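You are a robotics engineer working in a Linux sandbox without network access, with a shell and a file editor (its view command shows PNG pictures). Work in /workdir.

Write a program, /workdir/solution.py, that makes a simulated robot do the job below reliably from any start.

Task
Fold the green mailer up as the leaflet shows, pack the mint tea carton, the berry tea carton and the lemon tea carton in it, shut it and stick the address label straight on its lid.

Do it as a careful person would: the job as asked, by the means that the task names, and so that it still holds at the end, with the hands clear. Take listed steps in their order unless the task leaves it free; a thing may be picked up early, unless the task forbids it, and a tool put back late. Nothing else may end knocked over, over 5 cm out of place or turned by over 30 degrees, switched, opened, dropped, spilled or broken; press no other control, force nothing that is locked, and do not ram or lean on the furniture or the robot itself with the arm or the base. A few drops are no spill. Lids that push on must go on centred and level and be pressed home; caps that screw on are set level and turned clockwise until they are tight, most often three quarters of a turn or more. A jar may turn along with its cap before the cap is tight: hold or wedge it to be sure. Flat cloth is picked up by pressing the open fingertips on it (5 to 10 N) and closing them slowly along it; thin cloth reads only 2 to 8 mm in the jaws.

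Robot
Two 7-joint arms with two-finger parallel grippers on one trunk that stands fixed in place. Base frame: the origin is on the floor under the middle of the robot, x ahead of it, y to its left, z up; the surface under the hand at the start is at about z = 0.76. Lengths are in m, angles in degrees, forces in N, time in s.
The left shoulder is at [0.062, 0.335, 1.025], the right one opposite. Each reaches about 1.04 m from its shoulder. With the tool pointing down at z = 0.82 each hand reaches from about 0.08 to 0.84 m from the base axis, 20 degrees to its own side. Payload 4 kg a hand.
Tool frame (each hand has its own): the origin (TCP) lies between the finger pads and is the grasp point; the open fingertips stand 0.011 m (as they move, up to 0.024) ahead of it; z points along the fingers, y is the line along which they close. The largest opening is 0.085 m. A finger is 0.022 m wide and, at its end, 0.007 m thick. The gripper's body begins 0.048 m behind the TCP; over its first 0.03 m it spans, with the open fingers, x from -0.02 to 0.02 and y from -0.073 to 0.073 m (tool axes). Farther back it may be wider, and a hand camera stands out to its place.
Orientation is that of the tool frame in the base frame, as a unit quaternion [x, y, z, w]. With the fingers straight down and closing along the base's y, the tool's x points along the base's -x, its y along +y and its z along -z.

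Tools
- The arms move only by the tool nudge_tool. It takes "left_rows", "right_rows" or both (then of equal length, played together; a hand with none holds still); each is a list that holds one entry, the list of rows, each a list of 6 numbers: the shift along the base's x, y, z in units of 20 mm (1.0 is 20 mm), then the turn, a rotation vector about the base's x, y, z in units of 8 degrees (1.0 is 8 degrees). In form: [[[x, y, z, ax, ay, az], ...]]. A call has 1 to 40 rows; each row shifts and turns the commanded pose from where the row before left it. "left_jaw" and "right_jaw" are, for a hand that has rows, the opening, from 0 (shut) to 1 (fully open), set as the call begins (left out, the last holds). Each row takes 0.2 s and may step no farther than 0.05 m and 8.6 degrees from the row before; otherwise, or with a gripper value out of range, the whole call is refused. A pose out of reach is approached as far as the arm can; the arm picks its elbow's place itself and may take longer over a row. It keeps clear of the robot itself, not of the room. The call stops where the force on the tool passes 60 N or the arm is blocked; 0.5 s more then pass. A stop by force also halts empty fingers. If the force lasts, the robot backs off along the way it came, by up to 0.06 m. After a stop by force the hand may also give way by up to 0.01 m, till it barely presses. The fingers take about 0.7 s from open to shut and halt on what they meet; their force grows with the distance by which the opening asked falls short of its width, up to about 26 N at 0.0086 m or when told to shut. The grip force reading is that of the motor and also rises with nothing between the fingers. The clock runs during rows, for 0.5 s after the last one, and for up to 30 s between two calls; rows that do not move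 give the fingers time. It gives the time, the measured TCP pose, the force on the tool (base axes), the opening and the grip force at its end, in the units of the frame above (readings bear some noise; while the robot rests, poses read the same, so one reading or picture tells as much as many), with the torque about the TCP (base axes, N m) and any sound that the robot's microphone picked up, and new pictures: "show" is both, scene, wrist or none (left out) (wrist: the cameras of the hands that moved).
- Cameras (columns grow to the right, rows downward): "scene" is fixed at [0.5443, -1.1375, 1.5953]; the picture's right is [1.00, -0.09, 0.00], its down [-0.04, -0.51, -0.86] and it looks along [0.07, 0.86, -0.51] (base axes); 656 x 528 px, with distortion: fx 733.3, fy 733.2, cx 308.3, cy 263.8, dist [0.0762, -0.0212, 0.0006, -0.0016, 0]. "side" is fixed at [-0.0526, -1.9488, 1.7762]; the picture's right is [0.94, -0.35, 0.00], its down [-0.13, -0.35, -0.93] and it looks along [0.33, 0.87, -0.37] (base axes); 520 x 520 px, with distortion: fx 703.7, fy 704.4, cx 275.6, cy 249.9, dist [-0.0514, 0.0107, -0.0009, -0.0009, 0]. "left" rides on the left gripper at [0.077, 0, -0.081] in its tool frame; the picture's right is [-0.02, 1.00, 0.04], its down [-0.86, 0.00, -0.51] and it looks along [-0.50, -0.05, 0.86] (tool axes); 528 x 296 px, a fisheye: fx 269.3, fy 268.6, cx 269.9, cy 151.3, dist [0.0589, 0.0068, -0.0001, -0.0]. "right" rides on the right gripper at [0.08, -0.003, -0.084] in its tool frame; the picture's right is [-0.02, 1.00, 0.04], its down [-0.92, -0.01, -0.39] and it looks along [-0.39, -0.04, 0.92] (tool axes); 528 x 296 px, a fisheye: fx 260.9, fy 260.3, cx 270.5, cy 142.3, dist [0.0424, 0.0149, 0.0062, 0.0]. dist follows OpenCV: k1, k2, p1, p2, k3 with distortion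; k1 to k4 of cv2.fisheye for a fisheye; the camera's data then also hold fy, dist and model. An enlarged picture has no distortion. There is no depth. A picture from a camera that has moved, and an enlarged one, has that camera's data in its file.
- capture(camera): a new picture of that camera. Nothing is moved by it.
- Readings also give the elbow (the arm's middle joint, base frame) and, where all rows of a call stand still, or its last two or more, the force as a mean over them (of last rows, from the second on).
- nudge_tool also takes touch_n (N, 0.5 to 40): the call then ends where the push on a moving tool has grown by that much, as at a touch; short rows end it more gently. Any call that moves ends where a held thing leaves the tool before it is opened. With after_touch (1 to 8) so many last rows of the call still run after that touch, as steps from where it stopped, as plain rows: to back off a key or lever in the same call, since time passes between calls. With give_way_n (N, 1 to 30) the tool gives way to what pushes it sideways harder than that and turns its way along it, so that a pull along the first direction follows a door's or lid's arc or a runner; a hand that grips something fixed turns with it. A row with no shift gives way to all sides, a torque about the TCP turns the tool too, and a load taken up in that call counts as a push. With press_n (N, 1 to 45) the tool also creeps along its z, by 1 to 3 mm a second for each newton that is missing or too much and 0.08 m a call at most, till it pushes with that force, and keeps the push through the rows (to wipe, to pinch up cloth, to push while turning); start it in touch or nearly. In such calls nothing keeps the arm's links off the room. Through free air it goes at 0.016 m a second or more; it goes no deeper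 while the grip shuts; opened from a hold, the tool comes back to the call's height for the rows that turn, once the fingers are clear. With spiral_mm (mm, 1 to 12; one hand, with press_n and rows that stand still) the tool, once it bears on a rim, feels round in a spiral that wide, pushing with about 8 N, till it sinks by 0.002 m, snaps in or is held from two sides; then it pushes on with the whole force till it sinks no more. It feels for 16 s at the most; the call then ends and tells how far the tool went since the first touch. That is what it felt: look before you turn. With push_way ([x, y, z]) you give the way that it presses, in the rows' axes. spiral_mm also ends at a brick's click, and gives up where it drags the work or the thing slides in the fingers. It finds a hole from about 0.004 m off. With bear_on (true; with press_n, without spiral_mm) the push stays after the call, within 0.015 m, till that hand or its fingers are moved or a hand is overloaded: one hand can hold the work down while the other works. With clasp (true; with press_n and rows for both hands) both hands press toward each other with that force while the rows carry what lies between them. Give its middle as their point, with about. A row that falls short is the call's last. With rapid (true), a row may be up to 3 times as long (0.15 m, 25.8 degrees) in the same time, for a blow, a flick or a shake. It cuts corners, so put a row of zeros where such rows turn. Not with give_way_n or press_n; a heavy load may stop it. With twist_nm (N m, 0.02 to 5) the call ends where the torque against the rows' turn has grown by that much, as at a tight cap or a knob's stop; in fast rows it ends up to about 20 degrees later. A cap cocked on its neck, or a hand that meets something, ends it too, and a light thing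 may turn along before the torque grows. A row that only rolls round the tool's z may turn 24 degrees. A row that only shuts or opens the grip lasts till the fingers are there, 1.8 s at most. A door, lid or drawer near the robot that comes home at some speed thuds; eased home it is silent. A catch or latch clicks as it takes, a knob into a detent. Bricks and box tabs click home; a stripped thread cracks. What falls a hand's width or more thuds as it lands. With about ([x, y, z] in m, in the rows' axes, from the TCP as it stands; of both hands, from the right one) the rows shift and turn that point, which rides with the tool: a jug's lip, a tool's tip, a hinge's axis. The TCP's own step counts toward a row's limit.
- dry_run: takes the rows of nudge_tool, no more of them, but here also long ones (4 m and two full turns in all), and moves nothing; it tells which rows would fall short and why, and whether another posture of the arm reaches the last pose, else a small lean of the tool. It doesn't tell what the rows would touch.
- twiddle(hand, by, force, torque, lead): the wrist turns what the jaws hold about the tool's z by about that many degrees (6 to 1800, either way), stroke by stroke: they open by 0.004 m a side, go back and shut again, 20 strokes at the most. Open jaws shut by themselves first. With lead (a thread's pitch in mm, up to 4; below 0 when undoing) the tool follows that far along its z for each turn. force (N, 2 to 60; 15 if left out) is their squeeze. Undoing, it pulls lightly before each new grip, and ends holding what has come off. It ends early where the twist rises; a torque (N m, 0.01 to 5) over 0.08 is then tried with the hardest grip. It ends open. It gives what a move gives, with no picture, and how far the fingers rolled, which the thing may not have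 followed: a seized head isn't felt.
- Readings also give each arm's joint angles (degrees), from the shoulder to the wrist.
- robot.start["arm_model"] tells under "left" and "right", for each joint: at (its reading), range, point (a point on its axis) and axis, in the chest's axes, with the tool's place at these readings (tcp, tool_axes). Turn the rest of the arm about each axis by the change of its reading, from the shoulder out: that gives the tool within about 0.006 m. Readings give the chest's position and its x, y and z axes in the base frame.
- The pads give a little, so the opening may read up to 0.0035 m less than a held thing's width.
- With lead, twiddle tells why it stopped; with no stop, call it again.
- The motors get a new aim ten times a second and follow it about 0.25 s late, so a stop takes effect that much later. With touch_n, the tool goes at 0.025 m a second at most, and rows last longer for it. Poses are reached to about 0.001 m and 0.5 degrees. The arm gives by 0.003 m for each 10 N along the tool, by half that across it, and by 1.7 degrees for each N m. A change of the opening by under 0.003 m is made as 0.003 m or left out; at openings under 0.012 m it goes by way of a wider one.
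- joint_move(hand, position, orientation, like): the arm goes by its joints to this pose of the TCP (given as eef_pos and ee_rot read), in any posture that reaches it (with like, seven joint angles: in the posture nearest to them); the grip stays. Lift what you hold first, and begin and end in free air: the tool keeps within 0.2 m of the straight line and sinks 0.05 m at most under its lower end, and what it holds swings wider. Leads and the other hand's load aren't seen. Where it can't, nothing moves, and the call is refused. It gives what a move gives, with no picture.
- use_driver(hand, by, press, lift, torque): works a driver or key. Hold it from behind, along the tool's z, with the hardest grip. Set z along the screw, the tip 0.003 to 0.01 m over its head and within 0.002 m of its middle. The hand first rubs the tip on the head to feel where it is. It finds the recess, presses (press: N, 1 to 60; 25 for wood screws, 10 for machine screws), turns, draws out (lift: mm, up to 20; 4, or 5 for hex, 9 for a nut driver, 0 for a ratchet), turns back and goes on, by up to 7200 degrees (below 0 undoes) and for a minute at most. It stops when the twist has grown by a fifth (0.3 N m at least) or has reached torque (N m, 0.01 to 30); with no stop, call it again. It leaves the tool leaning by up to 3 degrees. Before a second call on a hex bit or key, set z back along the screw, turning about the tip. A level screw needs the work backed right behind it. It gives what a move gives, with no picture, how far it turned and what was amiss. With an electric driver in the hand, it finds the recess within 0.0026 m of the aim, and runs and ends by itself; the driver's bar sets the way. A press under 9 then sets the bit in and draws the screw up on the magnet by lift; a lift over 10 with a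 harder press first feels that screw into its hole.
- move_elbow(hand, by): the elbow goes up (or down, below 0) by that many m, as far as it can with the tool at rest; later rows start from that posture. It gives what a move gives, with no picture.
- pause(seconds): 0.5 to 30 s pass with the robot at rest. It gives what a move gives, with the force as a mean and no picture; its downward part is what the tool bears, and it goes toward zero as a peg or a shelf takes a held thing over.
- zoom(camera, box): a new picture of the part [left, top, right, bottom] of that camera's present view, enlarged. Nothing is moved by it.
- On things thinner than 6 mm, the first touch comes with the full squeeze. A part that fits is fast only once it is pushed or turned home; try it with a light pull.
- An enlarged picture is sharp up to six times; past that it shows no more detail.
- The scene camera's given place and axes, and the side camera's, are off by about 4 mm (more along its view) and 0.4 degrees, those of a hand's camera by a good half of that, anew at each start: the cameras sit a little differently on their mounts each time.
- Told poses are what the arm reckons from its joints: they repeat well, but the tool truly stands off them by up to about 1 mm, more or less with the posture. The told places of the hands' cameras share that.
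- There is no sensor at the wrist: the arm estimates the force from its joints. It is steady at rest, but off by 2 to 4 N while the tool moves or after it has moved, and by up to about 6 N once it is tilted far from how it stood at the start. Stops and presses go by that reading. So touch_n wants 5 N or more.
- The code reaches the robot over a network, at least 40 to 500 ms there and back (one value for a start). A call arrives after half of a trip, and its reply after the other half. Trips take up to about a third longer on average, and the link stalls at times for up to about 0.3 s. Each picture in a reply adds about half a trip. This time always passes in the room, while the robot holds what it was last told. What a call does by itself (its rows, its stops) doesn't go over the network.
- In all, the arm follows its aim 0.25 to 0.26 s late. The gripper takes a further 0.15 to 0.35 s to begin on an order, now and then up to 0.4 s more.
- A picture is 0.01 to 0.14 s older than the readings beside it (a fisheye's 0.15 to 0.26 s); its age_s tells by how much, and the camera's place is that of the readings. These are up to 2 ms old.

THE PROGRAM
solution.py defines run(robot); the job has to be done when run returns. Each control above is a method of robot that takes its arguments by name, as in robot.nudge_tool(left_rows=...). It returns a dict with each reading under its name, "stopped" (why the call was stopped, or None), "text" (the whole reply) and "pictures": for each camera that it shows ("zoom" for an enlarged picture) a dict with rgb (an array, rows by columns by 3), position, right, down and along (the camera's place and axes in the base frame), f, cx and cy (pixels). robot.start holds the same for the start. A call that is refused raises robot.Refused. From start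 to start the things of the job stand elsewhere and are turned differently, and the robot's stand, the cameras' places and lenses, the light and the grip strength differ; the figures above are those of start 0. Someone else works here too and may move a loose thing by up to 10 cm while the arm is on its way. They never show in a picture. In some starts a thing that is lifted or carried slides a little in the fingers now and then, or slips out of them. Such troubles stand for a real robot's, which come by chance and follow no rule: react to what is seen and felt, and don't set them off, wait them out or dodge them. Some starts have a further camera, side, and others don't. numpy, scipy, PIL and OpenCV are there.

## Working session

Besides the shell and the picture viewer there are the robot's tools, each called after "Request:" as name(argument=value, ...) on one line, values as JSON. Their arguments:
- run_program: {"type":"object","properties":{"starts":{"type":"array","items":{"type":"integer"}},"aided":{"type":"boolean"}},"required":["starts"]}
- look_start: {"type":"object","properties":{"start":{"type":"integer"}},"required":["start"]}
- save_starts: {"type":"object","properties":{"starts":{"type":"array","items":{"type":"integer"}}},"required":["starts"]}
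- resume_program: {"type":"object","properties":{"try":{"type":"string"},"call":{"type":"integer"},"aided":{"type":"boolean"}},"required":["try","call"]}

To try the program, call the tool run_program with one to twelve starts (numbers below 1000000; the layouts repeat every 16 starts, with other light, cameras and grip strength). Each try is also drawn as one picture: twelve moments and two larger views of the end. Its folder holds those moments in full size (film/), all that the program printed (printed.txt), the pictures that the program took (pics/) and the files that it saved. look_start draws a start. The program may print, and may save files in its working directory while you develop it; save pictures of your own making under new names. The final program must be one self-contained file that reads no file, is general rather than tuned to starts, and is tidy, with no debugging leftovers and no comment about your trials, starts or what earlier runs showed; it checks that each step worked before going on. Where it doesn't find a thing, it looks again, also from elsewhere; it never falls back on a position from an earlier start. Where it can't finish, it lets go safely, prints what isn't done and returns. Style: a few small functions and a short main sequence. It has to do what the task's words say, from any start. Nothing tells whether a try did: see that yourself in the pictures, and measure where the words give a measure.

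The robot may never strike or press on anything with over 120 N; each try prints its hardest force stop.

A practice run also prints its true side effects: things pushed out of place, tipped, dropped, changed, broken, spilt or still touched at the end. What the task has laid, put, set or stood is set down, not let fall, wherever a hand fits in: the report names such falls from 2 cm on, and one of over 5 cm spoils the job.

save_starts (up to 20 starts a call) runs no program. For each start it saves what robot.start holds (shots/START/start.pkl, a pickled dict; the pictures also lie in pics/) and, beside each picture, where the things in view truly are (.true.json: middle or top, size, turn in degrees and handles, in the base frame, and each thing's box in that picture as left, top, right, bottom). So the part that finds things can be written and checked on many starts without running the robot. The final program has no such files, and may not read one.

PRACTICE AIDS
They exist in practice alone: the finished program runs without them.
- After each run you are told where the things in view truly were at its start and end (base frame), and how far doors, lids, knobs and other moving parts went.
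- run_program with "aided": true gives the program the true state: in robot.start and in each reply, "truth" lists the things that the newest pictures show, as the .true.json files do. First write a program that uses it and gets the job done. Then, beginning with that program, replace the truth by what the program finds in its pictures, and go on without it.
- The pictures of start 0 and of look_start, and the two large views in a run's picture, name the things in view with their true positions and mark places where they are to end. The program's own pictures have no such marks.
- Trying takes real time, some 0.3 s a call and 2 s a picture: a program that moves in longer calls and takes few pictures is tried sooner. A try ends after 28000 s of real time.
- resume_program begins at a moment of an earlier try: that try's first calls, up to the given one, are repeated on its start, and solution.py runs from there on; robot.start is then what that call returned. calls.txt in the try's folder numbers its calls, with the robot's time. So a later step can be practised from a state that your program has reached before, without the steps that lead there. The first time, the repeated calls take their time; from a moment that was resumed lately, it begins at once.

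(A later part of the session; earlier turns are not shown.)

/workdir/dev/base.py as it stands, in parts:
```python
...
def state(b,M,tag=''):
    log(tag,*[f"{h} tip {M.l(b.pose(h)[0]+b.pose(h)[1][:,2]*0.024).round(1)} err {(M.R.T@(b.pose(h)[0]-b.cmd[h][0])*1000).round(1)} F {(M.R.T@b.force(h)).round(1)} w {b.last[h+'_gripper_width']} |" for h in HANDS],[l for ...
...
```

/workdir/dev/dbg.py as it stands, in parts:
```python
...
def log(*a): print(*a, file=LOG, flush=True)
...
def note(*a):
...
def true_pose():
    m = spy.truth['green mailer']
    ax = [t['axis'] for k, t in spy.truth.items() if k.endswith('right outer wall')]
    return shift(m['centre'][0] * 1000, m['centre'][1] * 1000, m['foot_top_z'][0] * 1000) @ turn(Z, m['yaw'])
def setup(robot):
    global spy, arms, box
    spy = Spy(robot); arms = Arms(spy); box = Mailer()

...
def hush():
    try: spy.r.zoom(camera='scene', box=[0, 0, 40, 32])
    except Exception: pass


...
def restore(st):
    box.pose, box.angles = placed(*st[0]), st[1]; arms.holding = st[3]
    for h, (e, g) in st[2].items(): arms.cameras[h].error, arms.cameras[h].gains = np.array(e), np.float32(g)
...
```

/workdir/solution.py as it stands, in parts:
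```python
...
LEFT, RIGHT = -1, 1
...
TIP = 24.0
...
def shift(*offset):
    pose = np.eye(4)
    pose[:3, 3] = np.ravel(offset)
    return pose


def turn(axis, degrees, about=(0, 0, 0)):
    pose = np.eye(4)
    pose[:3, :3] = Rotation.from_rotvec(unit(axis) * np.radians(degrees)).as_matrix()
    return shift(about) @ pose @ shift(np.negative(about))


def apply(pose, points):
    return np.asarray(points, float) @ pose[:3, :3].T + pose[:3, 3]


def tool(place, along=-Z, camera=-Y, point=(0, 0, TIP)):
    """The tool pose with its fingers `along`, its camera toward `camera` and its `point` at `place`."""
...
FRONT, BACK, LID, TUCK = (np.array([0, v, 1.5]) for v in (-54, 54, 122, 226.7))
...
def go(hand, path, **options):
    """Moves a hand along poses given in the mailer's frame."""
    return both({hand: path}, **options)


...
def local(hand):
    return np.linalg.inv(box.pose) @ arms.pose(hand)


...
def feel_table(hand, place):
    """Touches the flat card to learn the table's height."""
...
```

```bash
cd /workdir && cat src/45_common.py src/50_fold.py
```

```text
class Mailer:
    """What is known of the mailer: its pose and the angles of its creases."""

    def __init__(self):
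        self.pose, self.angles = placed(540, 0, 760, -90), {}

    @property
    def table(self):
        return self.pose[2, 3]

    def locate(self, views, *loose):
        """Measures the pose anew, and with it the angles of the `loose` creases."""
        bent = lambda values: {**self.angles, **dict(zip(loose, values[4:]))}
        faces = lambda values: mailer_faces(placed(*values[:4]), bent(values))
        guess = self.pose
        for _ in range(3):
            start = np.r_[place_of(guess), [self.angles.get(name, 0) for name in loose]]
            values, agreement = refine(views, green, faces, start, [10, 10, 0.01, 5] + [10] * len(loose))
            seen('mailer', views, faces(values), agreement, placed(*values[:4]), dict(zip(loose, values[4:])))
            if agreement > 0.6:
                self.pose, self.angles = placed(*values[:4]), bent(values)
                return True
            guess = search(views, green, lambda pose: mailer_faces(pose, self.angles), guess, range(-30, 31, 6), 132)
        return False


def both(paths, **options):
    return arms.move_both({hand: [box.pose @ pose for pose in path] for hand, path in paths.items()}, **options)


def go(hand, path, **options):
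    """Moves a hand along poses given in the mailer's frame."""
    return both({hand: path}, **options)


def travel(hand, pose, height=130, **options):
    arms.travel({hand: box.pose @ pose}, box.table + height, **options)


def local(hand):
    return np.linalg.inv(box.pose) @ arms.pose(hand)


def back_off(hand, distance=60):
    arms.move(hand, [arms.pose(hand) @ shift(0, 0, -distance)])


def rise(hand, distance=60, **options):
    return arms.move(hand, [shift(0, 0, distance) @ arms.pose(hand)], **options)


def downward(hand):
    """The way to press straight down: its slant makes up for the way the arm gives."""
    return unit(0.35 * unit((shoulder(hand) - arms.pose(hand)[:3, 3]) * (1, 1, 0)) - Z).tolist()


def press(hand, force, **options):
    arms.move(hand, [arms.pose(hand)] * 8, press_n=force, push_way=downward(hand), **options)


def lookout(hand, v=0):
    return tool((hand * 165, v, 205), leaning(hand * X, 20), hand * X)


def find_mailer(hands, *loose):
    """Looks at the mailer with the free hands, from other places too if need be."""
    for v in (10, -70, 70):
        arms.travel({hand: box.pose @ lookout(hand, v) for hand in hands}, box.table + 190, jaw=85)
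        if box.locate(arms.look(*hands), *loose):
            return
    raise Unfinished("the mailer was not seen in the shape that it should have by now")


def persist(step, *arguments, tries=3):
    """Repeats a step until its own checks pass."""
    for left in reversed(range(tries)):
        try:
            return step(*arguments)
        except Unfinished as trouble:
            log('   RETRY', step.__name__, trouble)
            if not left:
                raise


def survey():
    """Finds the flat mailer and returns the views of the table."""
    for x, y in ((530, 0), (470, 60), (590, -60)):
        views = []
        for side, camera in ((135, Y), (200, -Y)):
            arms.travel({hand: tool((x, y - hand * side, 1020), -Z, hand * camera) for hand in NAME}, 1000, jaw=85)
            views += arms.look(*NAME)
        pose = find_blank(views, arms.cameras)
        if pose is not None:
            box.pose = pose; seen('mailer', views, mailer_faces(pose), 1, pose)
            return views
    raise Unfinished("the flat mailer was not found")


def feel_table(hand, place):
    """Touches the flat card to learn the table's height."""
    pose = tool(place, -Z, -hand * X)
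    travel(hand, shift(0, 0, 16) @ pose, jaw=0)
    if not go(hand, [shift(0, 0, -12) @ pose], stride=1, touch_n=6):
        raise Unfinished("the table was not felt")
    box.pose[2, 3] = apply(arms.pose(hand), (0, 0, TIP))[2] - 3; note('felt')


def slide_blank(path, hand=RIGHT):
    """Presses the open fingertips on the blank and draws it along the path."""
    half_turn = wrap(-90 - place_of(box.pose)[3]) / 2
    heading = 60 - half_turn - place_of(box.pose)[3]
    hold = tool(HUB + 3 * Z, -Z, np.array([cos(heading), sin(heading), 0]), (0, 0, fingertip(85)))
    travel(hand, shift(0, 0, 15) @ hold, jaw=85)
    go(hand, [shift(0, 0, -12) @ hold], stride=2, touch_n=6); note('touch')
    hold = local(hand)
    arms.move(hand, [arms.pose(hand)] * 4 + [pose @ hold for pose in path], stride=7, press_n=12, push_way=downward(hand))
    box.pose = path[-1]; note('slid')
    rise(hand)


def square_blank():
    views = survey()
    path = plan_slide(box.pose, clearance_map(views, box.pose)); log('   goal', place_of(path[-1]))
    slide_blank(path)
    feel_table(RIGHT, (0, -30, 0))
    find_mailer(NAME)
    if np.abs(place_of(np.linalg.inv(path[-1]) @ box.pose) / (12, 12, 20, 4)).max() > 1:
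        raise Unfinished("the flat mailer did not follow the fingers")
    return views


def hold_down(hand, u, v, force=35):
    pose = tool((u, v, 6), leaning((hand, 0, 0), 28), Y, (0, 6.5 * hand, TIP))
    travel(hand, pose @ shift(0, 0, -30), jaw=0)
    go(hand, [pose])
    press(hand, force, bear_on=True)


def lift_front_edge(hand):
    """Lifts the flat front wall a little, by the friction of a fingertip on its cut edge."""
    corner = (0, 6.5 * hand, TIP)
    at = lambda place: tool(place, -Z, -hand * X, corner)
    feel_table(hand, (hand * 25, -64, 0))
    start = np.array([hand * 25, -129, 0.7])
    go(hand, [shift(0, 0, 10) @ local(hand), at(start + 10 * Z), at(start), at(start)])
    if not go(hand, [at(start + 18 * Y)], stride=1, touch_n=6):
        raise Unfinished("the front wall's edge was not felt")
    start[1] = apply(local(hand), corner)[1] + 5.5; note('touch', start)
    go(hand, [at(start)] + [at(apply(turn(-X, a, FRONT), start)) for a in range(45)], loaded=True); note('lifted')
    go(hand, [shift(0, -28, 8) @ local(hand)], loaded=True); note('let go')


def push_front_wall(hand, top=140):
    def at(angle, radius=52):
        place = apply(turn(-X, angle, FRONT), (hand * 25, -54 - radius, 0))
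        return tool(place, leaning(-Y, np.interp(angle, [40, 110], [45, 15])), -hand * X, (0, 6.5 * hand, TIP))
    go(hand, [at(14, 100)] + [at(a, r) for a, r in ((13, 80), (18, 62))] + [at(a) for a in steps(30, 120, 10)], stride=10); note('120')
    go(hand, [at(a) for a in steps(122, top + 8, 2)], touch_n=15); note('over')
    arms.wait(8); note('held')
    go(hand, [at(a) for a in steps(125, 55, 10)] + [at(55, 95)]); note('free')


def fold_front_wall():
    hand = RIGHT if box.pose[1, 3] > -30 else LEFT
    hold_down(-hand, 0, 35)
    lift_front_edge(hand)
    push_front_wall(hand)
    rise(-hand, 100)
    box.angles["front"] = 80
    find_mailer(NAME, "front")
    if box.angles["front"] < 65:
        raise Unfinished("the front wall does not stand up")


def front_grip(hand, angle=88, lean=40):
    flat = tool((hand * 42, -54 - 55, 1.5), (-hand * sin(lean), cos(lean), 0), -hand * X, (0, 0, 0))
    return turn(-X, angle, FRONT) @ flat


def pinch(hand, thickness=3):
    width = arms.grip(hand, 0); note('taken')
    if abs(width - thickness) > 1.7:
        raise Unfinished("the fingers missed the card")


def take(hand, grip, opening=45, distance=60):
    travel(hand, grip @ shift(0, 0, -distance), height=195, jaw=opening)
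    go(hand, [grip], stride=15)
    pinch(hand)


def let_go(hand, distance=60, opening=45):
    arms.grip(hand, opening)
    back_off(hand, distance)


def lid_grip(hand, wall=90, lid=-35, rise=15):
    flat = tool((hand * (91 - 0.2 * rise), 180 + rise, 1.5), (-hand * cos(rise), -sin(rise), 0), Y, (0, 0, 0))
    return turn(X, wall, BACK) @ turn(X, lid, LID) @ flat


def rolled(hand, angle, reach=232):
    """The blank tipped up on the side of `hand`, about the end of its other side."""
    return turn(-hand * Y, angle, (-hand * reach, 0, 0))


def fold_back_wall(hand=LEFT):
    def chain(roll, sag, wall, lid, front):
        return {hand: rolled(hand, roll) @ turn(-X, sag, FRONT) @ lid_grip(hand, wall, lid, 5), -hand: rolled(hand, roll) @ front_grip(-hand, front)}

    def follow(first, last, count, **options):
        poses = [chain(*state) for state in np.linspace(first, last, count)]
        return both({side: [pose[side] for pose in poses] for side in NAME}, **options)

    up, half, upright, over, rest = (24, 10.5, 1, 1, 88), (0, 0, 62, -20, 92), (0, 0, 115, -35, 80), (0, 0, 150, -62, 72), (0, 0, 85, -35, 88)
    take(-hand, front_grip(-hand))
    go(-hand, [rolled(hand, a) @ front_grip(-hand) for a in steps(0, 24, 3)]); note('rolled')
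    travel(hand, chain(*up)[hand] @ shift(0, 0, -70), jaw=70); note('beside')
    go(hand, [chain(*up)[hand]], stride=15)
    arms.grip(hand, 0); note('lid held')
    bent = (17, 4, 35, -20, 100)
    follow(up, bent, 8); note('bent')
    follow(bent, half, 12); note('half')
    follow(half, upright, 14); note('upright')
    follow(upright, over, 16, touch_n=15); note('over', arms.force(hand))
    arms.wait(8)
    follow(upright, rest, 8); note('rest')
    box.pose = work_place(box.pose)
    both({side: [pose] for side, pose in chain(*rest).items()}, stride=8)
    leave_lid(hand); note('alone')


def bear_down(hand, depth=5):
    arms.move(hand, [shift(0, 0, -12) @ arms.pose(hand)], stride=1, touch_n=6)
    arms.move(hand, [shift(0, 0, -depth) @ arms.pose(hand)]); note('borne', arms.force(hand))


def ear_grip(hand, wall, rise, angle):
    way, lean = (-1, -15) if wall == "front" else (1, 32)
    flat = tool((hand * (125.5 - way * 1.5), way * 96, 1.5), (-hand * sin(lean), -way * cos(lean), 0), -way * hand * X)
    return panel_poses({wall: rise, (wall + " ear", hand): angle})[wall + " ear", hand] @ flat


def fold_ear(hand, wall, rise):
    take(hand, ear_grip(hand, wall, rise, 0), 40)
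    go(hand, [ear_grip(hand, wall, rise, a) for a in steps(0, 90, 8)]); note('90')
    go(hand, [ear_grip(hand, wall, rise, a) for a in steps(90, 153, 8)]); note('ear')
    arms.wait(6)
    go(hand, [ear_grip(hand, wall, rise, a) for a in steps(150, 90, 8)])
    let_go(hand, opening=30); note('free')


def swap(hand):
    """Hands the front wall over to `hand`."""
    take(hand, front_grip(hand))
    let_go(-hand)
    park(-hand)


def park(hand):
    travel(hand, tool((hand * 290, -60, 190), leaning(hand * X, 15), Y), height=190)


def fold_ears():
    for hand in NAME:
        fold_ear(hand, "front", 88)
        fold_ear(hand, "back", 72)
        if hand == LEFT:
            swap(LEFT)


def side_finger(hand, u, z, lean, opening=0):
    """The pose with the tip of the inner finger at `u`, `z`, midway along the side wall."""
    return tool((hand * u, 0, z), leaning(hand * X, lean) + 0.15 * Y, Y, (0, -hand * (opening / 2 + 3), TIP))


def side_sweep(hand):
    """Carries the side wall's far end up along its arc."""
    return [side_finger(hand, 88 + 122 * cos(a), 122 * sin(a), np.interp(a, [36, 84], [45, 25])) for a in steps(36, 84, 8)]


def raise_side(hand):
    tipping = [rolled(hand, a, 88.2) @ front_grip(-hand) for a in steps(0, 21, 4)]
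    sweep = side_sweep(hand)
    travel(hand, side_finger(hand, 250, 100, 45), height=150, jaw=0)
    go(-hand, tipping); note('tipped')
    go(hand, [side_finger(hand, 220, 85, 45), sweep[0]], stride=10); note('tipped')
    go(-hand, tipping[::-1]); note('level')
    go(hand, sweep, stride=8); note('up')
    arms.wait(6)
    go(hand, sweep[::-1], stride=12); note('free')
    back_off(hand, 40)


def raise_sides():
    raise_side(RIGHT)
    swap(RIGHT)
    raise_side(LEFT)


def square_up(hand):
    take_lid(hand, 70, -26)
    go(hand, [lid_grip(hand, *s) for s in np.linspace((70, -26), (89, -35), 6)]); note('square')
    bear_down(hand)
    let_go(-hand); note('alone')


def past_wing(grip):
    """The way from a grip on the lid out along the lid's plane, so that the wrist goes no farther to the side."""
    return [grip @ shift(-4, 0, -14), grip @ shift(72, 0, -35)]


def take_lid(hand, wall, lid):
    grip = lid_grip(hand, wall, lid)
    travel(hand, past_wing(grip)[1], height=215, jaw=70)
    go(hand, [past_wing(grip)[0], grip], stride=12)
    pinch(hand)


def leave_lid(hand):
    arms.grip(hand, 70)
    arms.move(hand, past_wing(arms.pose(hand)))
    rise(hand, 50)


def roll_in(hand):
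    at = lambda *p: side_finger(hand, *p, 62)
    sweep = side_sweep(hand)
    travel(hand, sweep[0] @ shift(0, 0, -40), height=170, jaw=0)
    go(hand, sweep, stride=10); note('up')
    arms.grip(hand, 62); note('open')
    go(hand, [at(*p) for p in [(52, 105, 22), (42, 88, 20), (39, 72, 20), (42, 55, 15), (46, 38, 6), (50.8, 22, 0)]], stride=6); note('down')
    lock_tabs(hand)


def lock_tabs(hand):
    arms.grip(hand, 0); note('pinched')
    arms.move(hand, [arms.pose(hand)] * 10, press_n=38, push_way=[0, 0, -1]); note('pressed')
    arms.grip(hand, 20)
    go(hand, [side_finger(hand, 50.8, 30, 0, 62)])
    arms.grip(hand, 0); note('again')


def roll_in_sides():
    square_up(LEFT)
    roll_in(RIGHT)
    leave_lid(LEFT)
    roll_in(LEFT)
    for hand in NAME:
        let_go(hand, 70, 25)
    box.angles = {name: 90 for name in PANELS} | {"lid": -30, "tuck": 0, ("wing", LEFT): 0, ("wing", RIGHT): 0}


def lid_part(name, lid=-8, angle=0):
    return panel_poses({"back": 90, name: angle, "lid": lid})[name]


def stick(hand, place, normal, lean=30):
    """A shut hand, leaning to its own side, whose tip touches a face of the card at `place`."""
    along = leaning(hand * X, lean)
    return tool(place, along, Y, (-11 * np.clip(3 * normal[1], -1, 1), 0, TIP))


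def on_card(hand, frame, v):
    return stick(hand, apply(frame, (hand * 25, v, 0)), -frame[:3, 2])


def fold_tuck(hand):
    at = lambda angle: on_card(hand, lid_part("tuck", angle=angle), 272)
    travel(hand, shift(0, 30, 0) @ at(0), height=260, jaw=0)
    go(hand, [shift(0, 8, 0) @ at(0)] + [at(a) for a in steps(30, 85, 10)], stride=8); note('tuck')
    arms.wait(6)
    go(hand, [at(a) for a in steps(85, 25, 15)]); note('free')
    go(hand, [shift(0, 0, 35) @ local(hand), shift(hand * 60, -120, 35) @ local(hand)])


def wing_grip(hand, lid, angle, lean=20):
    return lid_part(("wing", hand), lid, angle) @ tool((hand * 116.6, 192, 1.5), (-hand * sin(lean), -cos(lean), 0), -hand * X)


def fold_flaps():
    take_lid(LEFT, 90, box.angles["lid"])
    go(LEFT, [lid_grip(LEFT, 90, a) for a in steps(box.angles["lid"], -8, 6)], stride=8); note('lid')
    fold_tuck(RIGHT)
    take(RIGHT, wing_grip(RIGHT, -8, 0), distance=40)
    arms.grip(LEFT, 45)
    go(LEFT, [shift(-20, 0, 0) @ local(LEFT)])
    take(LEFT, wing_grip(LEFT, -8, 0), distance=40)
    swing = lambda *ends: both({hand: [wing_grip(hand, *state) for state in np.linspace(*ends, 12)] for hand in NAME}, stride=8)
    swing((-8, 0), (0, 91)); note('wings')
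    y = box.pose[1, 3] / 2
    box.pose = placed(560, y, box.table, bearing((360, y)) - 90)
    swing((0, 91), (47, 91)); note('wings')
    leave_wing(LEFT)
    box.pose = box.pose @ shift(0, 2, 0)
    travel(LEFT, astride(LEFT, 42, 48), height=195, jaw=50); note('astride')
    leave_wing(RIGHT)


def leave_wing(hand):
    arms.grip(hand, 18)
    go(hand, [shift(0, -36, 0) @ local(hand), shift(hand * 28, -36, 0) @ local(hand)]); note('free')


def pin_box(hand):
    pose = tool((hand * 83.5, 15, 76), leaning(hand * X, 20), hand * X, (-11, 0, TIP))
    travel(hand, shift(hand * 10, 0, 15) @ pose, height=110, jaw=0)
    go(hand, [pose])
    press(hand, 28, bear_on=True); note('pinned', apply(local(hand), (-11, 0, TIP)))


def on_lid(hand, lid, v, lean):
    """The pose, with the jaws 50 mm open, whose rear fingertip lies on the lid."""
    place = apply(lid_part("lid", lid), (0, v, 0))
    return tool(place, leaning(-Y, lean) - 0.45 * hand * X, hand * X, (11, -hand * 25, fingertip(50)))


def astride(hand, lid, tuck):
    """The pose with one fingertip on the lid and the other on its tuck flap."""
    slant = np.degrees(np.arcsin(37 * sin(tuck) / 50))
    return on_lid(hand, lid, 228.5 + 37 * cos(tuck) - 50 * cos(slant), lid - 90 + slant)


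def shut_lid(hand=LEFT):
    pin_box(-hand)
    go(hand, [astride(hand, *state) for state in [(46, 85), (46, 100), (46, 114), (56, 114), (64, 112)]], stride=5); note('in')
    go(hand, [on_lid(hand, *state) for state in [(64, 190, 0), (70, 200, -10), (80, 200, -10), (86, 200, -10)]], stride=4); note('down')
    press(hand, 15, bear_on=True); note('pressed')
    arms.wait(8); note('held')
    rise(hand)
    rise(-hand); note('free')
    box.angles = {name: 90 for name in PANELS}
    find_mailer(NAME, "lid")
```

```bash
cd /workdir && cat src/60_pack.py dev/dbg.py dev/x1.py
```

```text
def over_carton(carton, height):
    """The left hand with its fingertips `height` above a carton's top, closing across its width."""
    heading = wrap(place_of(carton)[3], -70, 180)
    return within_reach(LEFT, tool(carton[:3, 3] + height * Z, -Z, np.array([cos(heading), sin(heading), 0]), (0, 0, fingertip(55))))


def spot_carton(name, views, guess, reach, slack=2):
    pose, size, agreement = find_block(views, CARTONS[name], CARTON, guess, reach, (slack, 3))
    seen(name + ' tea carton', views, block_faces(pose, *size, 0), agreement, pose, size)
    return (pose, size[0] * 0.68) if agreement > 0.5 else (None, None)


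def find_carton(name):
    """Searches the table for a carton and ends with the left hand right above it."""
    for x, y in ((540, 330), (540, 200), (660, 400), (420, 400), (540, 30)):
        guess = placed(x, y + box.pose[1, 3], box.table + 25, -90)
        for height, reach in ((200, 270), (100, 132), (100, 132), (100, 132)):
            arms.travel({LEFT: over_carton(guess, height)}, box.table + (260 if height > 100 else 150), jaw=85)
            pose, width = spot_carton(name, arms.look(LEFT), guess, reach)
            if pose is None:
                break
            if height == 100 and np.linalg.norm((pose - guess)[:2, 3]) < 20:
                return pose, width
            guess = pose
    raise Unfinished(f"the {name} tea carton was not found")


def pick_carton(name):
    carton, width = find_carton(name)
    arms.move(LEFT, [over_carton(carton, 40), over_carton(carton, 8)], jaw=width + 9)
    arms.move(LEFT, [over_carton(carton, -30)], stride=2, touch_n=6); note('down', apply(local(LEFT), (0, 0, 20)))
    rise(LEFT, 3)
    grasped = arms.grip(LEFT, width - 5); note('grasped', width, arms.reading['left_grasp_force'])
    if not arms.holding[LEFT]:
        raise Unfinished(f"the fingers missed the {name} tea carton")


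def pack_carton(name, layer):
    pick_carton(name)
    above = tool((0, 4, 110), -Z, -Y, (0, 0, 0))
    travel(LEFT, above, height=125); note('above')
    views = arms.look(*NAME)
    box.locate(views[1:], "lid")
    carton, _ = spot_carton(name, views[:1], shift(arms.pose(LEFT)[:3, 3] - 6 * Z), 30, 4)
    go(LEFT, [above, shift(0, 0, 17 * layer - 78) @ above], stride=10); note('low')
    if not rise(LEFT, -22, stride=1.5, touch_n=5):
        raise Unfinished(f"the {name} tea carton found no footing")
    note('set', local(LEFT)[:3, 3])
    arms.grip(LEFT, arms.opening(LEFT) + 7)
    go(LEFT, [shift(0, 0, 50) @ above], stride=15)
    spot_carton(name, arms.look(LEFT), box.pose @ shift(0, 4, 20 + 17 * layer), 30)


def pack_cartons():
    find_mailer(NAME, "lid")
    for layer, name in enumerate(CARTONS):
        pack_carton(name, layer)
    find_mailer(NAME, "lid")


def spot_label(views, guess, reach, slack=2):
    pose, size, agreement = find_block(views, white, LABEL, guess, reach, (slack, 0.5))
    seen('address label', views, block_faces(pose, *size, 0), agreement, pose, size)
    return placed(*pose[:3, 3], wrap(place_of(pose)[3], place_of(guess)[3], 180)) if agreement > 0.5 else None


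def find_label(views):
    """Finds the label where it stands out against its dark feeder."""
    feeder, *_ = find_block(views, black, FEEDER, shift(540, box.pose[1, 3] - 330, box.table + 60), 210, (1, 1))
    label, views = placed(feeder[0, 3] - 55, feeder[1, 3], box.table + 75, -90), []
    for back, height in ((130, 80), (100, 55)):
        eye = apply(label, (0, -back, height))
        arms.travel({RIGHT: tool(eye - 45 * Y, -Z, Y)}, box.table + 170, jaw=85)
        views += arms.look(RIGHT)
        label = spot_label(views, label, 120)
        if label is None:
            raise Unfinished("the address label was not found")
    return label


def label_grip(slant, tilt=0):
    """A grip on the corner of the label's free end, in the label's frame."""
    outward = np.array([cos(slant), -sin(slant), 0])
    return tool((13, -23, 0), leaning(outward, 90 - tilt), np.cross(Z, outward))


def pick_label(label, slant):
    grip = label @ label_grip(slant, 12)
    arms.travel({RIGHT: label @ shift(45 * cos(slant), -45 * sin(slant), 0) @ label_grip(slant, 12)}, box.table + 160, jaw=22); note('pre')
    arms.move(RIGHT, [grip], stride=8)
    arms.grip(RIGHT, 0); note('gripped')
    arms.move(RIGHT, [shift(10 * Z - 25 * label[:3, 1]) @ grip], stride=3)


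def fingers_on_label(u, v, height):
    return LABEL_PLACE @ tool((u, v, height), -Z, -X)


def stick_label(views):
    label = find_label(views)
    slant = np.clip(place_of(label)[3] + 118, 0, 45)
    pick_label(label, slant)
    shown = LABEL_PLACE @ shift(-25, 0, 70)
    travel(RIGHT, shown @ label_grip(slant), height=140); note('shown')
    views = arms.look(LEFT)
    box.locate(views)
    label = spot_label(views, box.pose @ shown, 30)
    grip = label_grip(slant)
    tilt = 3 + bearing((48 + 38 * cos(slant) + 58 * sin(slant), 33))
    laid = LABEL_PLACE @ turn(-grip[:3, 0], tilt, (-25, 35, 0)) @ grip
    go(RIGHT, [shift(0, 0, 20) @ laid, shift(0, 0, 1.5) @ laid], stride=6); note('laid')
    travel(LEFT, fingers_on_label(-16, 27, 8), height=160, jaw=0)
    arms.grip(RIGHT, 8)
    press(LEFT, 12, bear_on=True); note('pressed')
    go(RIGHT, [shift(25 * cos(slant), -25 * sin(slant), 4) @ laid], stride=2)
    back_off(RIGHT)
    for u, v in ((12, 25), (12, 8), (-12, 8), (-12, -8), (12, -8), (12, -25), (-12, -25)):
        rise(LEFT, 20)
        go(LEFT, [fingers_on_label(u, v, 10), fingers_on_label(u, v, 2)])
        press(LEFT, 12)
    rise(LEFT)
    find_mailer(NAME, "lid")
    spot_label(arms.look(*NAME), box.pose @ LABEL_PLACE, 60)
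import pickle, time, sys
from PIL import Image
np.set_printoptions(precision=1, suppress=True, linewidth=200)
LOG = open('log.txt', 'w')
SHORT = {'front wall': 'F', 'back wall': 'B', 'lid': 'lid', 'tuck flap': 'tuck'}
for _s in ('left', 'right'):
    for _a, _b in (('front ear', 'fe'), ('back ear', 'be'), ('outer wall', 'o'), ('wall top', 't'), ('inner wall', 'i'), ('lid wing', 'w')):
        SHORT[_s + ' ' + _a] = _s[0].upper() + _b
N0 = 0
class Spy:
    def __init__(s, robot):
        s.r = robot; s.start = robot.start; s.Refused = robot.Refused; s.n = N0; s.last = robot.start; s.hand = 'right'; s.all = {}
        s.truth = {t['name']: t for t in robot.start.get('truth', [])}; s.cams = dict(robot.start.get('pictures') or {})
    def __getattr__(s, name):
        def call(**kw):
            r = getattr(s.r, name)(**kw); s.n += 1
            if 'truth' in r: s.truth = {t['name']: t for t in r['truth']}
            if name in ('nudge_tool', 'pause'): s.all = {}
            s.all.update(s.truth)
            if 'clock' in r: s.last = r
            for h in ('left', 'right'):
                if h + '_rows' in kw: s.hand = h
            if name not in ('zoom', 'capture'):
                extra = [l[:150] for l in r['text'].split('\n') if not l.startswith(('left_', 'right_', 'left j', 'right j', 'chest', 'clock')) and 'as much as was asked' not in l]
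                if extra: log('   !', s.n, name, extra)
            return r
        return call
def log(*a): print(*a, file=LOG, flush=True)
def parts(d):
    return ' '.join(f"{SHORT.get(k[13:], k)}={t['now']:.0f}" for k, t in sorted(d.items()) if 'now' in t and abs(t['now']) > 1.5 and not (k[13:] not in SHORT and 81 < t['now'] < 99))
def boxerr():
    m = spy.truth.get('green mailer')
    if not m or getattr(box, 'pose', None) is None: return ''
    p = apply(np.linalg.inv(box.pose), np.multiply(m['centre'], 1000))
    return f"box({p[0]:.0f},{p[1]:.0f},{p[2]:.0f},{(m['yaw'] - np.degrees(np.arctan2(box.pose[1, 0], box.pose[0, 0])) + 180) % 360 - 180:.0f},t{m['tilt']})"
JR = np.array([[-175, 175], [-126, 126], [-175, 175], [2, 145], [-175, 175], [-117, 117], [-175, 175]])
def joints():
    out = ''
    for h in ('left', 'right'):
        q = np.array(spy.last[h + '_joint angles']); m = np.minimum(q - JR[:, 0], JR[:, 1] - q)
        out += ''.join(f' {h[0]}j{i + 1}={q[i]:.0f}' for i in np.where(m < 10)[0])
    return out
def note(*a):
    remember()
    h = spy.hand; r = spy.last
    R = box.pose[:3, :3] if getattr(box, 'pose', None) is not None else np.eye(3)
    k = LEFT if h == 'left' else RIGHT
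    e = R.T @ (arms.pose(k) - arms.aim[k])[:3, 3]
    f = lambda v: '(' + ','.join(f'{x:.0f}' for x in v) + ')'
    log(f"#{spy.n} {r['clock']:.0f}s", *a, h[0], 'F' + f(R.T @ r[h + '_contact_force']), 'e' + f(e), f"w{r[h + '_gripper_width'] * 1000:.1f}", boxerr(), parts(spy.truth), joints())
    if np.linalg.norm(r[h + '_contact_force'][:2]) > LIMIT: raise Abort('force')
    m = spy.truth.get('green mailer')
    if m and a and a[0] not in FREE and np.linalg.norm(apply(np.linalg.inv(box.pose), np.multiply(m['centre'], 1000))) > 16: raise Abort('box off')
FREE = ['rolled', 'beside', 'lid held', 'bent', 'half', 'tipped', 'locate']
LIMIT = 22
def keep(name, p):
    Image.fromarray(p['rgb']).save(name + '.png'); pickle.dump((p, {k: v for k, v in spy.last.items() if k != 'pictures'}, spy.truth), open(name + '.pkl', 'wb'))
def snap(name, size=380, at=(0, 20, 80), cam='scene', world=None):
    pic = spy.cams.get(cam) or spy.capture(camera=cam)['pictures'][cam]
    spy.cams[cam] = pic
    P = (apply(box.pose, at) if world is None else np.asarray(world)) / 1000; d = P - pic['position']; z = d @ pic['along']
    c = np.array([pic['cx'] + pic['f'] * (d @ pic['right']) / z, pic['cy'] + pic['f'] * (d @ pic['down']) / z]); h = size / 2000 * pic['f'] / z
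    H, W = pic['rgb'].shape[:2]; hw = h * W / H
    r = spy.zoom(camera=cam, box=[int(max(0, c[0] - hw)), int(max(0, c[1] - h)), int(min(W, c[0] + hw)), int(min(H, c[1] + h))])
    im = r['pictures']['zoom']['rgb'].copy(); cv2.putText(im, f'{spy.n} {name}', (5, 25), 0, 0.9, (255, 0, 0), 2)
    Image.fromarray(im).save(f's{spy.n:03d}_{name}.png')
    allparts()
def allparts(cams=None):
    d = {}; cams = cams or ('scene', 'left' if spy.hand == 'right' else 'right', spy.hand)
    for c in cams:
        spy.capture(camera=c); d.update(spy.truth)
    ALL.update(d); log('      all:', parts(d))
ALL = {}
class Box: pose = None
def true_pose():
    m = spy.truth['green mailer']
    ax = [t['axis'] for k, t in spy.truth.items() if k.endswith('right outer wall')]
    return shift(m['centre'][0] * 1000, m['centre'][1] * 1000, m['foot_top_z'][0] * 1000) @ turn(Z, m['yaw'])
def setup(robot):
    global spy, arms, box
    spy = Spy(robot); arms = Arms(spy); box = Mailer()

def run(robot):
    import traceback
    setup(robot)
    try: main()
    except Exception:
        log(traceback.format_exc().strip().split('\n')[-1], [f.name + str(f.lineno) for f in traceback.extract_tb(sys.exc_info()[2])]); snap('fail')
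    pickle.dump(SEEN, open('seen.pkl', 'wb')); pickle.dump(STATES, open('states.pkl', 'wb'))
def hush():
    try: spy.r.zoom(camera='scene', box=[0, 0, 40, 32])
    except Exception: pass


class Abort(Exception): pass
SEEN = []; STATES = {}
def remember():
    STATES[spy.n] = (place_of(box.pose).tolist(), {k: float(v) for k, v in box.angles.items()}, {h: (c.error.tolist(), c.gains.tolist()) for h, c in arms.cameras.items()}, {h: bool(v) for h, v in arms.holding.items()})
def restore(st):
    box.pose, box.angles = placed(*st[0]), st[1]; arms.holding = st[3]
    for h, (e, g) in st[2].items(): arms.cameras[h].error, arms.cameras[h].gains = np.array(e), np.float32(g)
def seen(name, views, faces, q, pose, more=''):
    t = spy.all.get('green mailer' if name == 'mailer' else name); e = ''
    if t:
        T = placed(t['centre'][0] * 1000, t['centre'][1] * 1000, t['foot_top_z'][name != 'mailer'] * 1000, t['yaw']); e = place_of(np.linalg.inv(T) @ pose); e[3] = wrap(e[3], 0, 180)
        e = f"err {e} tilt {t['tilt']}" + ('' if name == 'mailer' else f" size {t['size'][0] * 1000:.0f}x{t['size'][1] * 1000:.0f}")
    if isinstance(more, dict): more = ' '.join(f'{k}={v:.0f}' for k, v in more.items()) + ' | ' + parts(spy.all)
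    log(f'#{spy.n} [{len(SEEN)}] see {name[:7]} q={q:.2f}', place_of(pose if name == 'mailer' else np.linalg.inv(box.pose) @ pose), e, more)
    SEEN.append((name, [(v.picture, v.camera.error, v.camera.gains) for v in views], faces, pose, dict(spy.all), dict(box.angles)))
def main():
    views = persist(square_blank)
    fold_front_wall()
    fold_back_wall()
    fold_ears()
    raise_sides()
    roll_in_sides()
    pack_cartons()
    fold_flaps()
    shut_lid()
    stick_label(views)
```

```bash
cd /workdir && cat runs/040_start20/log.txt; echo ----; for r in 014 016 022; do echo == $r; grep -n -E "touch|lifted|let go|120|over" runs/${r}_start4/log.txt | head -6; done; echo; grep -n -A16 "def lift_front_edge" /tmp/src_old/50_fold.py; grep -n -A8 "def hold_down" /tmp/src_old/*.py; ls runs/040_start20
```

```text
#8 [0] see mailer q=1.00 [508.5 -14.6 764.9 -87.4] err [-0.4  0.5 -2.1 -0.4] tilt 0 
   goal [485.  -22.6 764.9 -90. ]
#10 22s touch r F(-0,2,2) e(0,0,0) w85.3 box(-1,1,4,0,t0)  
#11 24s slid r F(-2,4,9) e(0,0,0) w86.0 box(0,4,4,1,t0)  
#14 32s felt r F(-0,1,1) e(0,0,0) w0.0 box(0,4,2,1,t0)  
#18 [1] see mailer q=0.97 [488.9 -23.  767.1 -89.2] err [-0.  -0.1  0.1 -0.2] tilt 0  | 
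#23 60s felt r F(-0,1,1) e(0,0,0) w0.0 box(0,0,2,0,t0)  
#25 65s touch [  25.  -115.6    0.7] r F(-1,-0,-1) e(0,0,0) w0.0 box(0,0,2,0,t0)  
#27 76s lifted r F(-0,1,0) e(-0,1,-0) w0.0 box(0,0,2,0,t0)  
#28 77s let go r F(-1,1,1) e(-0,1,-1) w0.0 box(0,0,2,0,t0)  
#29 86s 120 r F(-0,1,-1) e(0,-0,0) w0.0 box(0,0,2,0,t0)  
#30 90s over r F(-1,1,0) e(-0,-0,0) w0.0 box(0,0,2,0,t0)  
#31 98s held r F(-1,2,1) e(-0,0,0) w0.0 box(0,0,2,0,t0)  
#32 101s free r F(-0,1,-0) e(0,-0,0) w0.0 box(0,0,2,0,t0)  
#37 [2] see mailer q=0.78 [485.5 -20.5 767.2 -89.1] err [ 0.5 -0.5  0.2 -0.1] tilt 0 front=54 | 
<run_path>.Unfinished: the front wall does not stand up ['run1149', 'main1175', 'fold_front_wall677']
      all: 
----
== 014
2:#7 23s touch [  25.  -115.4    1.2] r F(-2,-1,-0) e(0,0,0) w0.0 box(0,0,2,0,t0) 
3:#9 34s lifted r F(0,-8,1) e(1,-5,0) w0.0 box(0,1,2,0,t0) F=40
4:#10 35s let go r F(-1,1,-0) e(-1,6,0) w0.0 box(0,1,2,0,t0) F=16
5:#11 44s 120 r F(-1,-3,-1) e(1,-1,0) w0.0 box(-1,2,2,0,t0) F=115
6:#12 48s over r F(2,-6,7) e(-0,-0,4) w0.0 box(-1,2,2,0,t0) F=141 Lfe=-11 Rfe=-11
== 016
13:#29 110s over [-1.7  1.9  1.7] r F(3,-1,1) e(0,0,0) w3.2 box(6,-0,2,-1,t0) B=138 F=82 Lbe=-8 Lw=2 lid=-55
== 022
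1:#7 24s touch [  25.  -115.1    1.3] r F(-1,-3,-1) e(0,0,0) w0.0 box(0,0,2,0,t0) 
2:#9 35s lifted r F(-2,-10,4) e(0,-5,1) w0.0 box(0,1,2,0,t0) F=41
3:#10 36s let go r F(-3,0,0) e(1,0,0) w0.0 box(0,1,2,0,t0) F=16
4:#11 46s 120 r F(1,-3,1) e(1,0,1) w0.0 box(-1,2,2,0,t0) F=116
5:#12 49s over r F(2,-6,8) e(-1,-1,3) w0.0 box(-1,2,2,0,t0) F=141 Lfe=-11 Rfe=-11
17:#30 100s over [ 0.9  1.3 -0.1] r F(-2,-0,1) e(0,0,0) w3.2 box(-1,1,2,0,t0) B=138 F=72 Lbe=-6 lid=-49

30:def lift_front_edge(hand):
31-    """Lifts the flat front wall a little, by the friction of a fingertip on its cut edge."""
32-    corner = (0, 6.5 * hand, TIP)
33-    at = lambda place: tool(place, -Z, -hand * X, corner)
34-    start = np.array([hand * 25, -128.5, 0])
35-    travel(hand, at(start + 7 * Z), jaw=0)
36-    go(hand, [at(start - 5 * Z)], stride=1, touch_n=6)
37-    start[2] = apply(local(hand), corner)[2] + 0.5
38-    go(hand, [at(start + Y)] * 2)
39-    go(hand, [at(start + 18 * Y)], stride=1, touch_n=6)
40-    start[1] = apply(local(hand), corner)[1] + 5.5
41-    note('touch', start)
42-    go(hand, [at(start)] + [at(apply(turn(-X, a, FRONT), start)) for a in range(45)], loaded=True)
43-    note('lifted')
44-    go(hand, [shift(0, -28, 8) @ local(hand)], loaded=True)
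45-    note('let go')
46-
/tmp/src_old/50_fold.py:23:def hold_down(hand, u, v, force=35):
/tmp/src_old/50_fold.py-24-    pose = tool((u, v, 6), leaning((hand, 0, 0), 28), Y, (0, 6.5 * hand, TIP))
/tmp/src_old/50_fold.py-25-    travel(hand, pose @ shift(0, 0, -30), jaw=0)
/tmp/src_old/50_fold.py-26-    go(hand, [pose])
/tmp/src_old/50_fold.py-27-    press(hand, force, bear_on=True)
/tmp/src_old/50_fold.py-28-
/tmp/src_old/50_fold.py-29-
/tmp/src_old/50_fold.py-30-def lift_front_edge(hand):
/tmp/src_old/50_fold.py-31-    """Lifts the flat front wall a little, by the friction of a fingertip on its cut edge."""
calls.txt
film
film.png
log.txt
pics
printed.txt
s038_fail.png
seen.pkl
solution.py
states.pkl
```

```bash
cd /workdir && cat runs/040_start20/calls.txt | cut -c1-220 | sed -n 15,40p; cat /tmp/src_old/20_arms.py
```

```text
15 39.2 s nudge_tool
16 40.2 s pause
17 40.3 s capture
18 40.4 s capture
19 46.1 s nudge_tool
20 46.9 s nudge_tool
21 49.0 s nudge_tool
22 56.2 s nudge_tool
23 60.5 s nudge_tool
24 62.2 s nudge_tool
25 65.4 s nudge_tool
26 73.9 s nudge_tool
27 75.7 s nudge_tool
28 77.2 s nudge_tool
29 86.2 s nudge_tool
30 89.6 s nudge_tool
31 98.1 s pause
32 100.7 s nudge_tool
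33 102.1 s nudge_tool
34 109.2 s nudge_tool
35 110.2 s pause
36 110.3 s capture
37 110.4 s capture
38 110.6 s zoom
39 111.0 s capture
40 111.1 s capture


class Unfinished(Exception):
    """A step that could not be done."""


DOWN = Rotation.from_matrix(tool((0, 0, 0), camera=X)[:3, :3])


def lean_and_heading(pose, hand):
    """Splits a tool's turn into its lean and the heading of its camera, taken within the range of the wrist."""
    axis = np.cross(-Z, pose[:3, 2])
    lean = axis / (np.linalg.norm(axis) + 1e-9) * np.arccos(np.clip(-pose[2, 2], -1, 1))
    x, y, _ = Rotation.from_rotvec(-lean).apply(pose[:3, 0])
    middle = 35 * hand
    return np.r_[lean, np.radians((np.degrees(np.arctan2(y, x)) - middle + 180) % 360 - 180 + middle)]


class Arms:
    """Both arms, moved along lists of tool poses."""

    def __init__(self, robot):
        self.robot = robot
        self.reading = robot.start
        self.aim = {hand: self.pose(hand) for hand in NAME}

    def pose(self, hand):
        pose = shift(np.multiply(self.reading[NAME[hand] + "_eef_pos"], 1000))
        pose[:3, :3] = Rotation.from_quat(self.reading[NAME[hand] + "_ee_rot"]).as_matrix()
        return pose

    def force(self, hand):
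        return np.array(self.reading[NAME[hand] + "_contact_force"])

    def opening(self, hand):
        return self.reading[NAME[hand] + "_gripper_width"] * 1000

    def rows(self, paths, stride):
        rows, here = {hand: [] for hand in paths}, dict(self.aim)
        for index in range(max(map(len, paths.values()))):
            legs = {}
            for hand, path in paths.items():
                goal = path[min(index, len(path) - 1)]
                spin = Rotation.from_matrix(goal[:3, :3] @ here[hand][:3, :3].T).as_rotvec(degrees=True)
                legs[hand] = np.r_[(goal[:3, 3] - here[hand][:3, 3]) / 20, spin / 8]
                here[hand] = goal
            length = max(max(np.linalg.norm(leg[:3]) * 20 / stride, np.linalg.norm(leg[3:])) for leg in legs.values())
            count = max(1, int(np.ceil(length - 1e-6)))
            for hand, leg in legs.items():
                rows[hand] += [(leg / count).tolist()] * count
        return rows

    def move_both(self, paths, stride=30, jaw=None, loaded=False, **options):
        """Follows the paths together; returns why the motion stopped early, or None.

        The rows start from the measured pose, or from the last aim where the hand is `loaded` on purpose."""
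        if not loaded:
            self.aim.update({hand: self.pose(hand) for hand in paths})
        rows = self.rows(paths, stride)
        for first in range(0, len(next(iter(rows.values()))), 40):
            orders = {NAME[hand] + "_rows": [rows[hand][first:first + 40]] for hand in rows}
            if jaw is not None and first == 0:
                orders.update({NAME[hand] + "_jaw": float(min(jaw / 85, 1)) for hand in rows})
            self.reading = self.robot.nudge_tool(**orders, **options)
            if "out of reach" in self.reading["text"]:
                raise Unfinished("a hand could not reach its place")
            if self.reading["stopped"]:
                break
        lost = self.reading["stopped"] or "press_n" in options
        self.aim.update({hand: self.pose(hand) if lost else path[-1] for hand, path in paths.items()})
        return self.reading["stopped"]

    def move(self, hand, path, **options):
        return self.move_both({hand: list(path)}, **options)

    def route(self, hand, goal, height):
        """The way to a pose: up to `height`, across while the wrist turns within its range, and down."""
        start = self.pose(hand)
        ends = np.array([np.r_[lean_and_heading(pose, hand), pose[:2, 3], max(pose[2, 3], height)] for pose in (start, goal)])
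        count = max(np.linalg.norm(np.diff(ends[:, :4], axis=0)) / 0.13, np.linalg.norm(np.diff(ends[:, 4:], axis=0)) / 30)
        path = []
        for state in np.linspace(*ends, int(count) + 2):
            path.append(shift(state[4:]))
            path[-1][:3, :3] = (Rotation.from_rotvec(state[:3]) * Rotation.from_rotvec(state[3] * Z) * DOWN).as_matrix()
        return path + [goal]

    def grip(self, hand, opening):
        self.move(hand, [self.aim[hand]], jaw=opening, loaded=True)
        return self.opening(hand)

    def wait(self, seconds):
        self.reading = self.robot.pause(seconds=seconds)
```

```bash
cd /workdir && cat > st.py <<'EOF'
import sys,pickle
S=pickle.load(open(f'/workdir/runs/{sys.argv[1]}/states.pkl','rb')); n=int(sys.argv[2])
k=max([k for k in S if k<=n] or [min(S)]) if len(sys.argv)<4 else int(sys.argv[3])
open('/workdir/dev/state.py','w').write(f'N0 = {n}\nSTATE = {S[k]!r}\n'); print('state',k,'for call',n)
EOF
cat > mk.sh <<'EOF'
#!/bin/bash
# mk.sh EXP [TRY CALL [STATEKEY]]
cd /workdir
if [ -n "$2" ]; then python3 st.py $2 $3 $4; else echo "STATE = None" > dev/state.py; fi
cat src/*.py dev/dbg.py dev/state.py dev/$1.py > solution.py; python3 -m py_compile solution.py
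EOF
python3 - <<'EOF'
import re
p='/workdir/dev/dbg.py'; s=open(p).read()
s=s.replace("    setup(robot)\n    try: main()","    setup(robot)\n    if STATE: restore(STATE)\n    try: main()")
open(p,'w').write(s)
EOF
cat > dev/x4.py <<'EOF'
def main():
    hand = RIGHT
    corner = (0, 6.5 * hand, TIP)
    at = lambda place: tool(place, -Z, -hand * X, corner)
    feel_table(hand, (hand * 25, -64, 0)); log('table', box.table, true_pose()[2, 3])
    start = np.array([hand * 25, -129, 0.7])
    go(hand, [shift(0, 0, 10) @ local(hand), at(start + 10 * Z), at(start + 6 * Z)])
    go(hand, [at(start - 5 * Z)], stride=1, touch_n=6); note('table', apply(local(hand), corner))
    for z in (0.7, 1.5):
        start = np.array([hand * 25, -129, z])
        go(hand, [at(start + 10 * Z), at(start), at(start)]); note('start', apply(local(hand), corner))
        go(hand, [at(start + 18 * Y)], stride=1, touch_n=6); note('touch', apply(local(hand), corner))
        start[1] = apply(local(hand), corner)[1] + 5.5
        go(hand, [at(start)] * 2, loaded=True); note('loaded', apply(local(hand), corner))
        for a in (1, 2, 3, 4, 6, 8):
            go(hand, [at(apply(turn(-X, a, FRONT), start))], loaded=True); note(a, apply(local(hand), corner))
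        go(hand, [shift(0, -20, 8) @ local(hand)], loaded=True); note('let go')
    hush()
EOF
./mk.sh x4 040_start20 22 23
```

```text
state 23 for call 22
```

Request:
resume_program(try="040_start20", call=22, aided=true)

```text
start 20: the program ran to its end; ended at 90 s after 25 calls; force stops 0; side effects: parcel is still touched; picture: runs/041_start20/film.png
truly, at the start (base frame, m): green mailer middle [0.508, -0.015, 0.769], turned -87.0 degrees; mint tea carton middle [0.686, 0.309, 0.784], turned -83.0 degrees; green mailer inside top [0.512, -0.014, 0.77], turned -87.0 degrees; berry tea carton middle [0.533, 0.317, 0.784], turned 121.0 degrees; lemon tea carton middle [0.619, 0.327, 0.784], turned 86.0 degrees; address label middle [0.482, -0.356, 0.843], turned -75.0 degrees; green mailer right front ear middle [0.427, -0.127, 0.769], turned to -0.0 degrees (shut 90.0, open 0.0); green mailer front wall middle [0.421, -0.019, 0.769], turned to 0.0 degrees (shut 90.0, open 0.0); green mailer right outer wall middle [0.514, -0.137, 0.769], turned to -0.0 degrees (shut 90.0, open 0.0); green mailer right wall top middle [0.516, -0.174, 0.769], turned to 0.0 degrees (shut 90.0, open 0.0); green mailer right inner wall middle [0.517, -0.211, 0.769], turned to 0.0 degrees (shut 90.0, open 0.0); green mailer right back ear middle [0.6, -0.119, 0.769], turned to 0.0 degrees (shut 90.0, open 0.0); green mailer back wall middle [0.596, -0.011, 0.769], turned to -0.0 degrees (shut 90.0, open 0.0); green mailer left inner wall middle [0.499, 0.182, 0.769], turned to 0.0 degrees (shut 90.0, open 0.0); green mailer left front ear middle [0.417, 0.09, 0.769], turned to -0.0 degrees (shut 90.0, open 0.0); tea carton board middle [0.606,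 0.322, 0.771], turned 88.0 degrees
truly, at the end (base frame, m): green mailer middle [0.489, -0.023, 0.769], turned -89.0 degrees; mint tea carton middle [0.686, 0.309, 0.784], turned -83.0 degrees; green mailer inside top [0.493, -0.023, 0.77], turned -89.0 degrees; berry tea carton middle [0.533, 0.317, 0.784], turned 121.0 degrees; lemon tea carton middle [0.619, 0.327, 0.784], turned 86.0 degrees; address label middle [0.482, -0.356, 0.843], turned -75.0 degrees; green mailer back wall middle [0.577, -0.022, 0.769], turned to 0.0 degrees (shut 90.0, open 0.0); green mailer front wall middle [0.401, -0.024, 0.769], turned to -0.0 degrees (shut 90.0, open 0.0); green mailer right front ear middle [0.404, -0.133, 0.769], turned to 0.0 degrees (shut 90.0, open 0.0); green mailer left back ear middle [0.574, 0.087, 0.769], turned to 0.0 degrees (shut 90.0, open 0.0); green mailer left outer wall middle [0.487, 0.099, 0.769], turned to 0.0 degrees (shut 90.0, open 0.0); green mailer right back ear middle [0.577, -0.131, 0.769], turned to 0.0 degrees (shut 90.0, open 0.0); green mailer right outer wall middle [0.491, -0.146, 0.769], turned to 0.0 degrees (shut 90.0, open 0.0); green mailer lid middle [0.663, -0.021, 0.769], turned to -0.0 degrees (shut 90.0, open 0.0); green mailer left front ear middle [0.401, 0.085, 0.769], turned to 0.0 degrees (shut 90.0, open 0.0); green mailer left wall top middle [0.487, 0.137, 0.769], turned to -0.0 degrees (shut 90.0, open 0.0)
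truly, parts that move: green mailer right front ear turns from 90 (shut) to 0 (open) degrees: -0 at the start, -0 to -0 on the way, 0 at the end; green mailer front wall turns from 90 (shut) to 0 (open) degrees: 0 at the start, 0 to 0 on the way, -0 at the end; green mailer right outer wall turns from 90 (shut) to 0 (open) degrees: -0 at the start, -0 to -0 on the way, 0 at the end; green mailer right wall top turns from 90 (shut) to 0 (open) degrees: 0 at the start, 0 to 0 on the way, -0 at the end; green mailer right inner wall turns from 90 (shut) to 0 (open) degrees: 0 at the start, 0 to 0 on the way, 0 at the end; green mailer right back ear turns from 90 (shut) to 0 (open) degrees: 0 at the start, 0 to 0 on the way, 0 at the end; green mailer back wall turns from 90 (shut) to 0 (open) degrees: -0 at the start, -0 to -0 on the way, 0 at the end; green mailer left inner wall turns from 90 (shut) to 0 (open) degrees: 0 at the start, 0 to 0 on the way, -0 at the end
```

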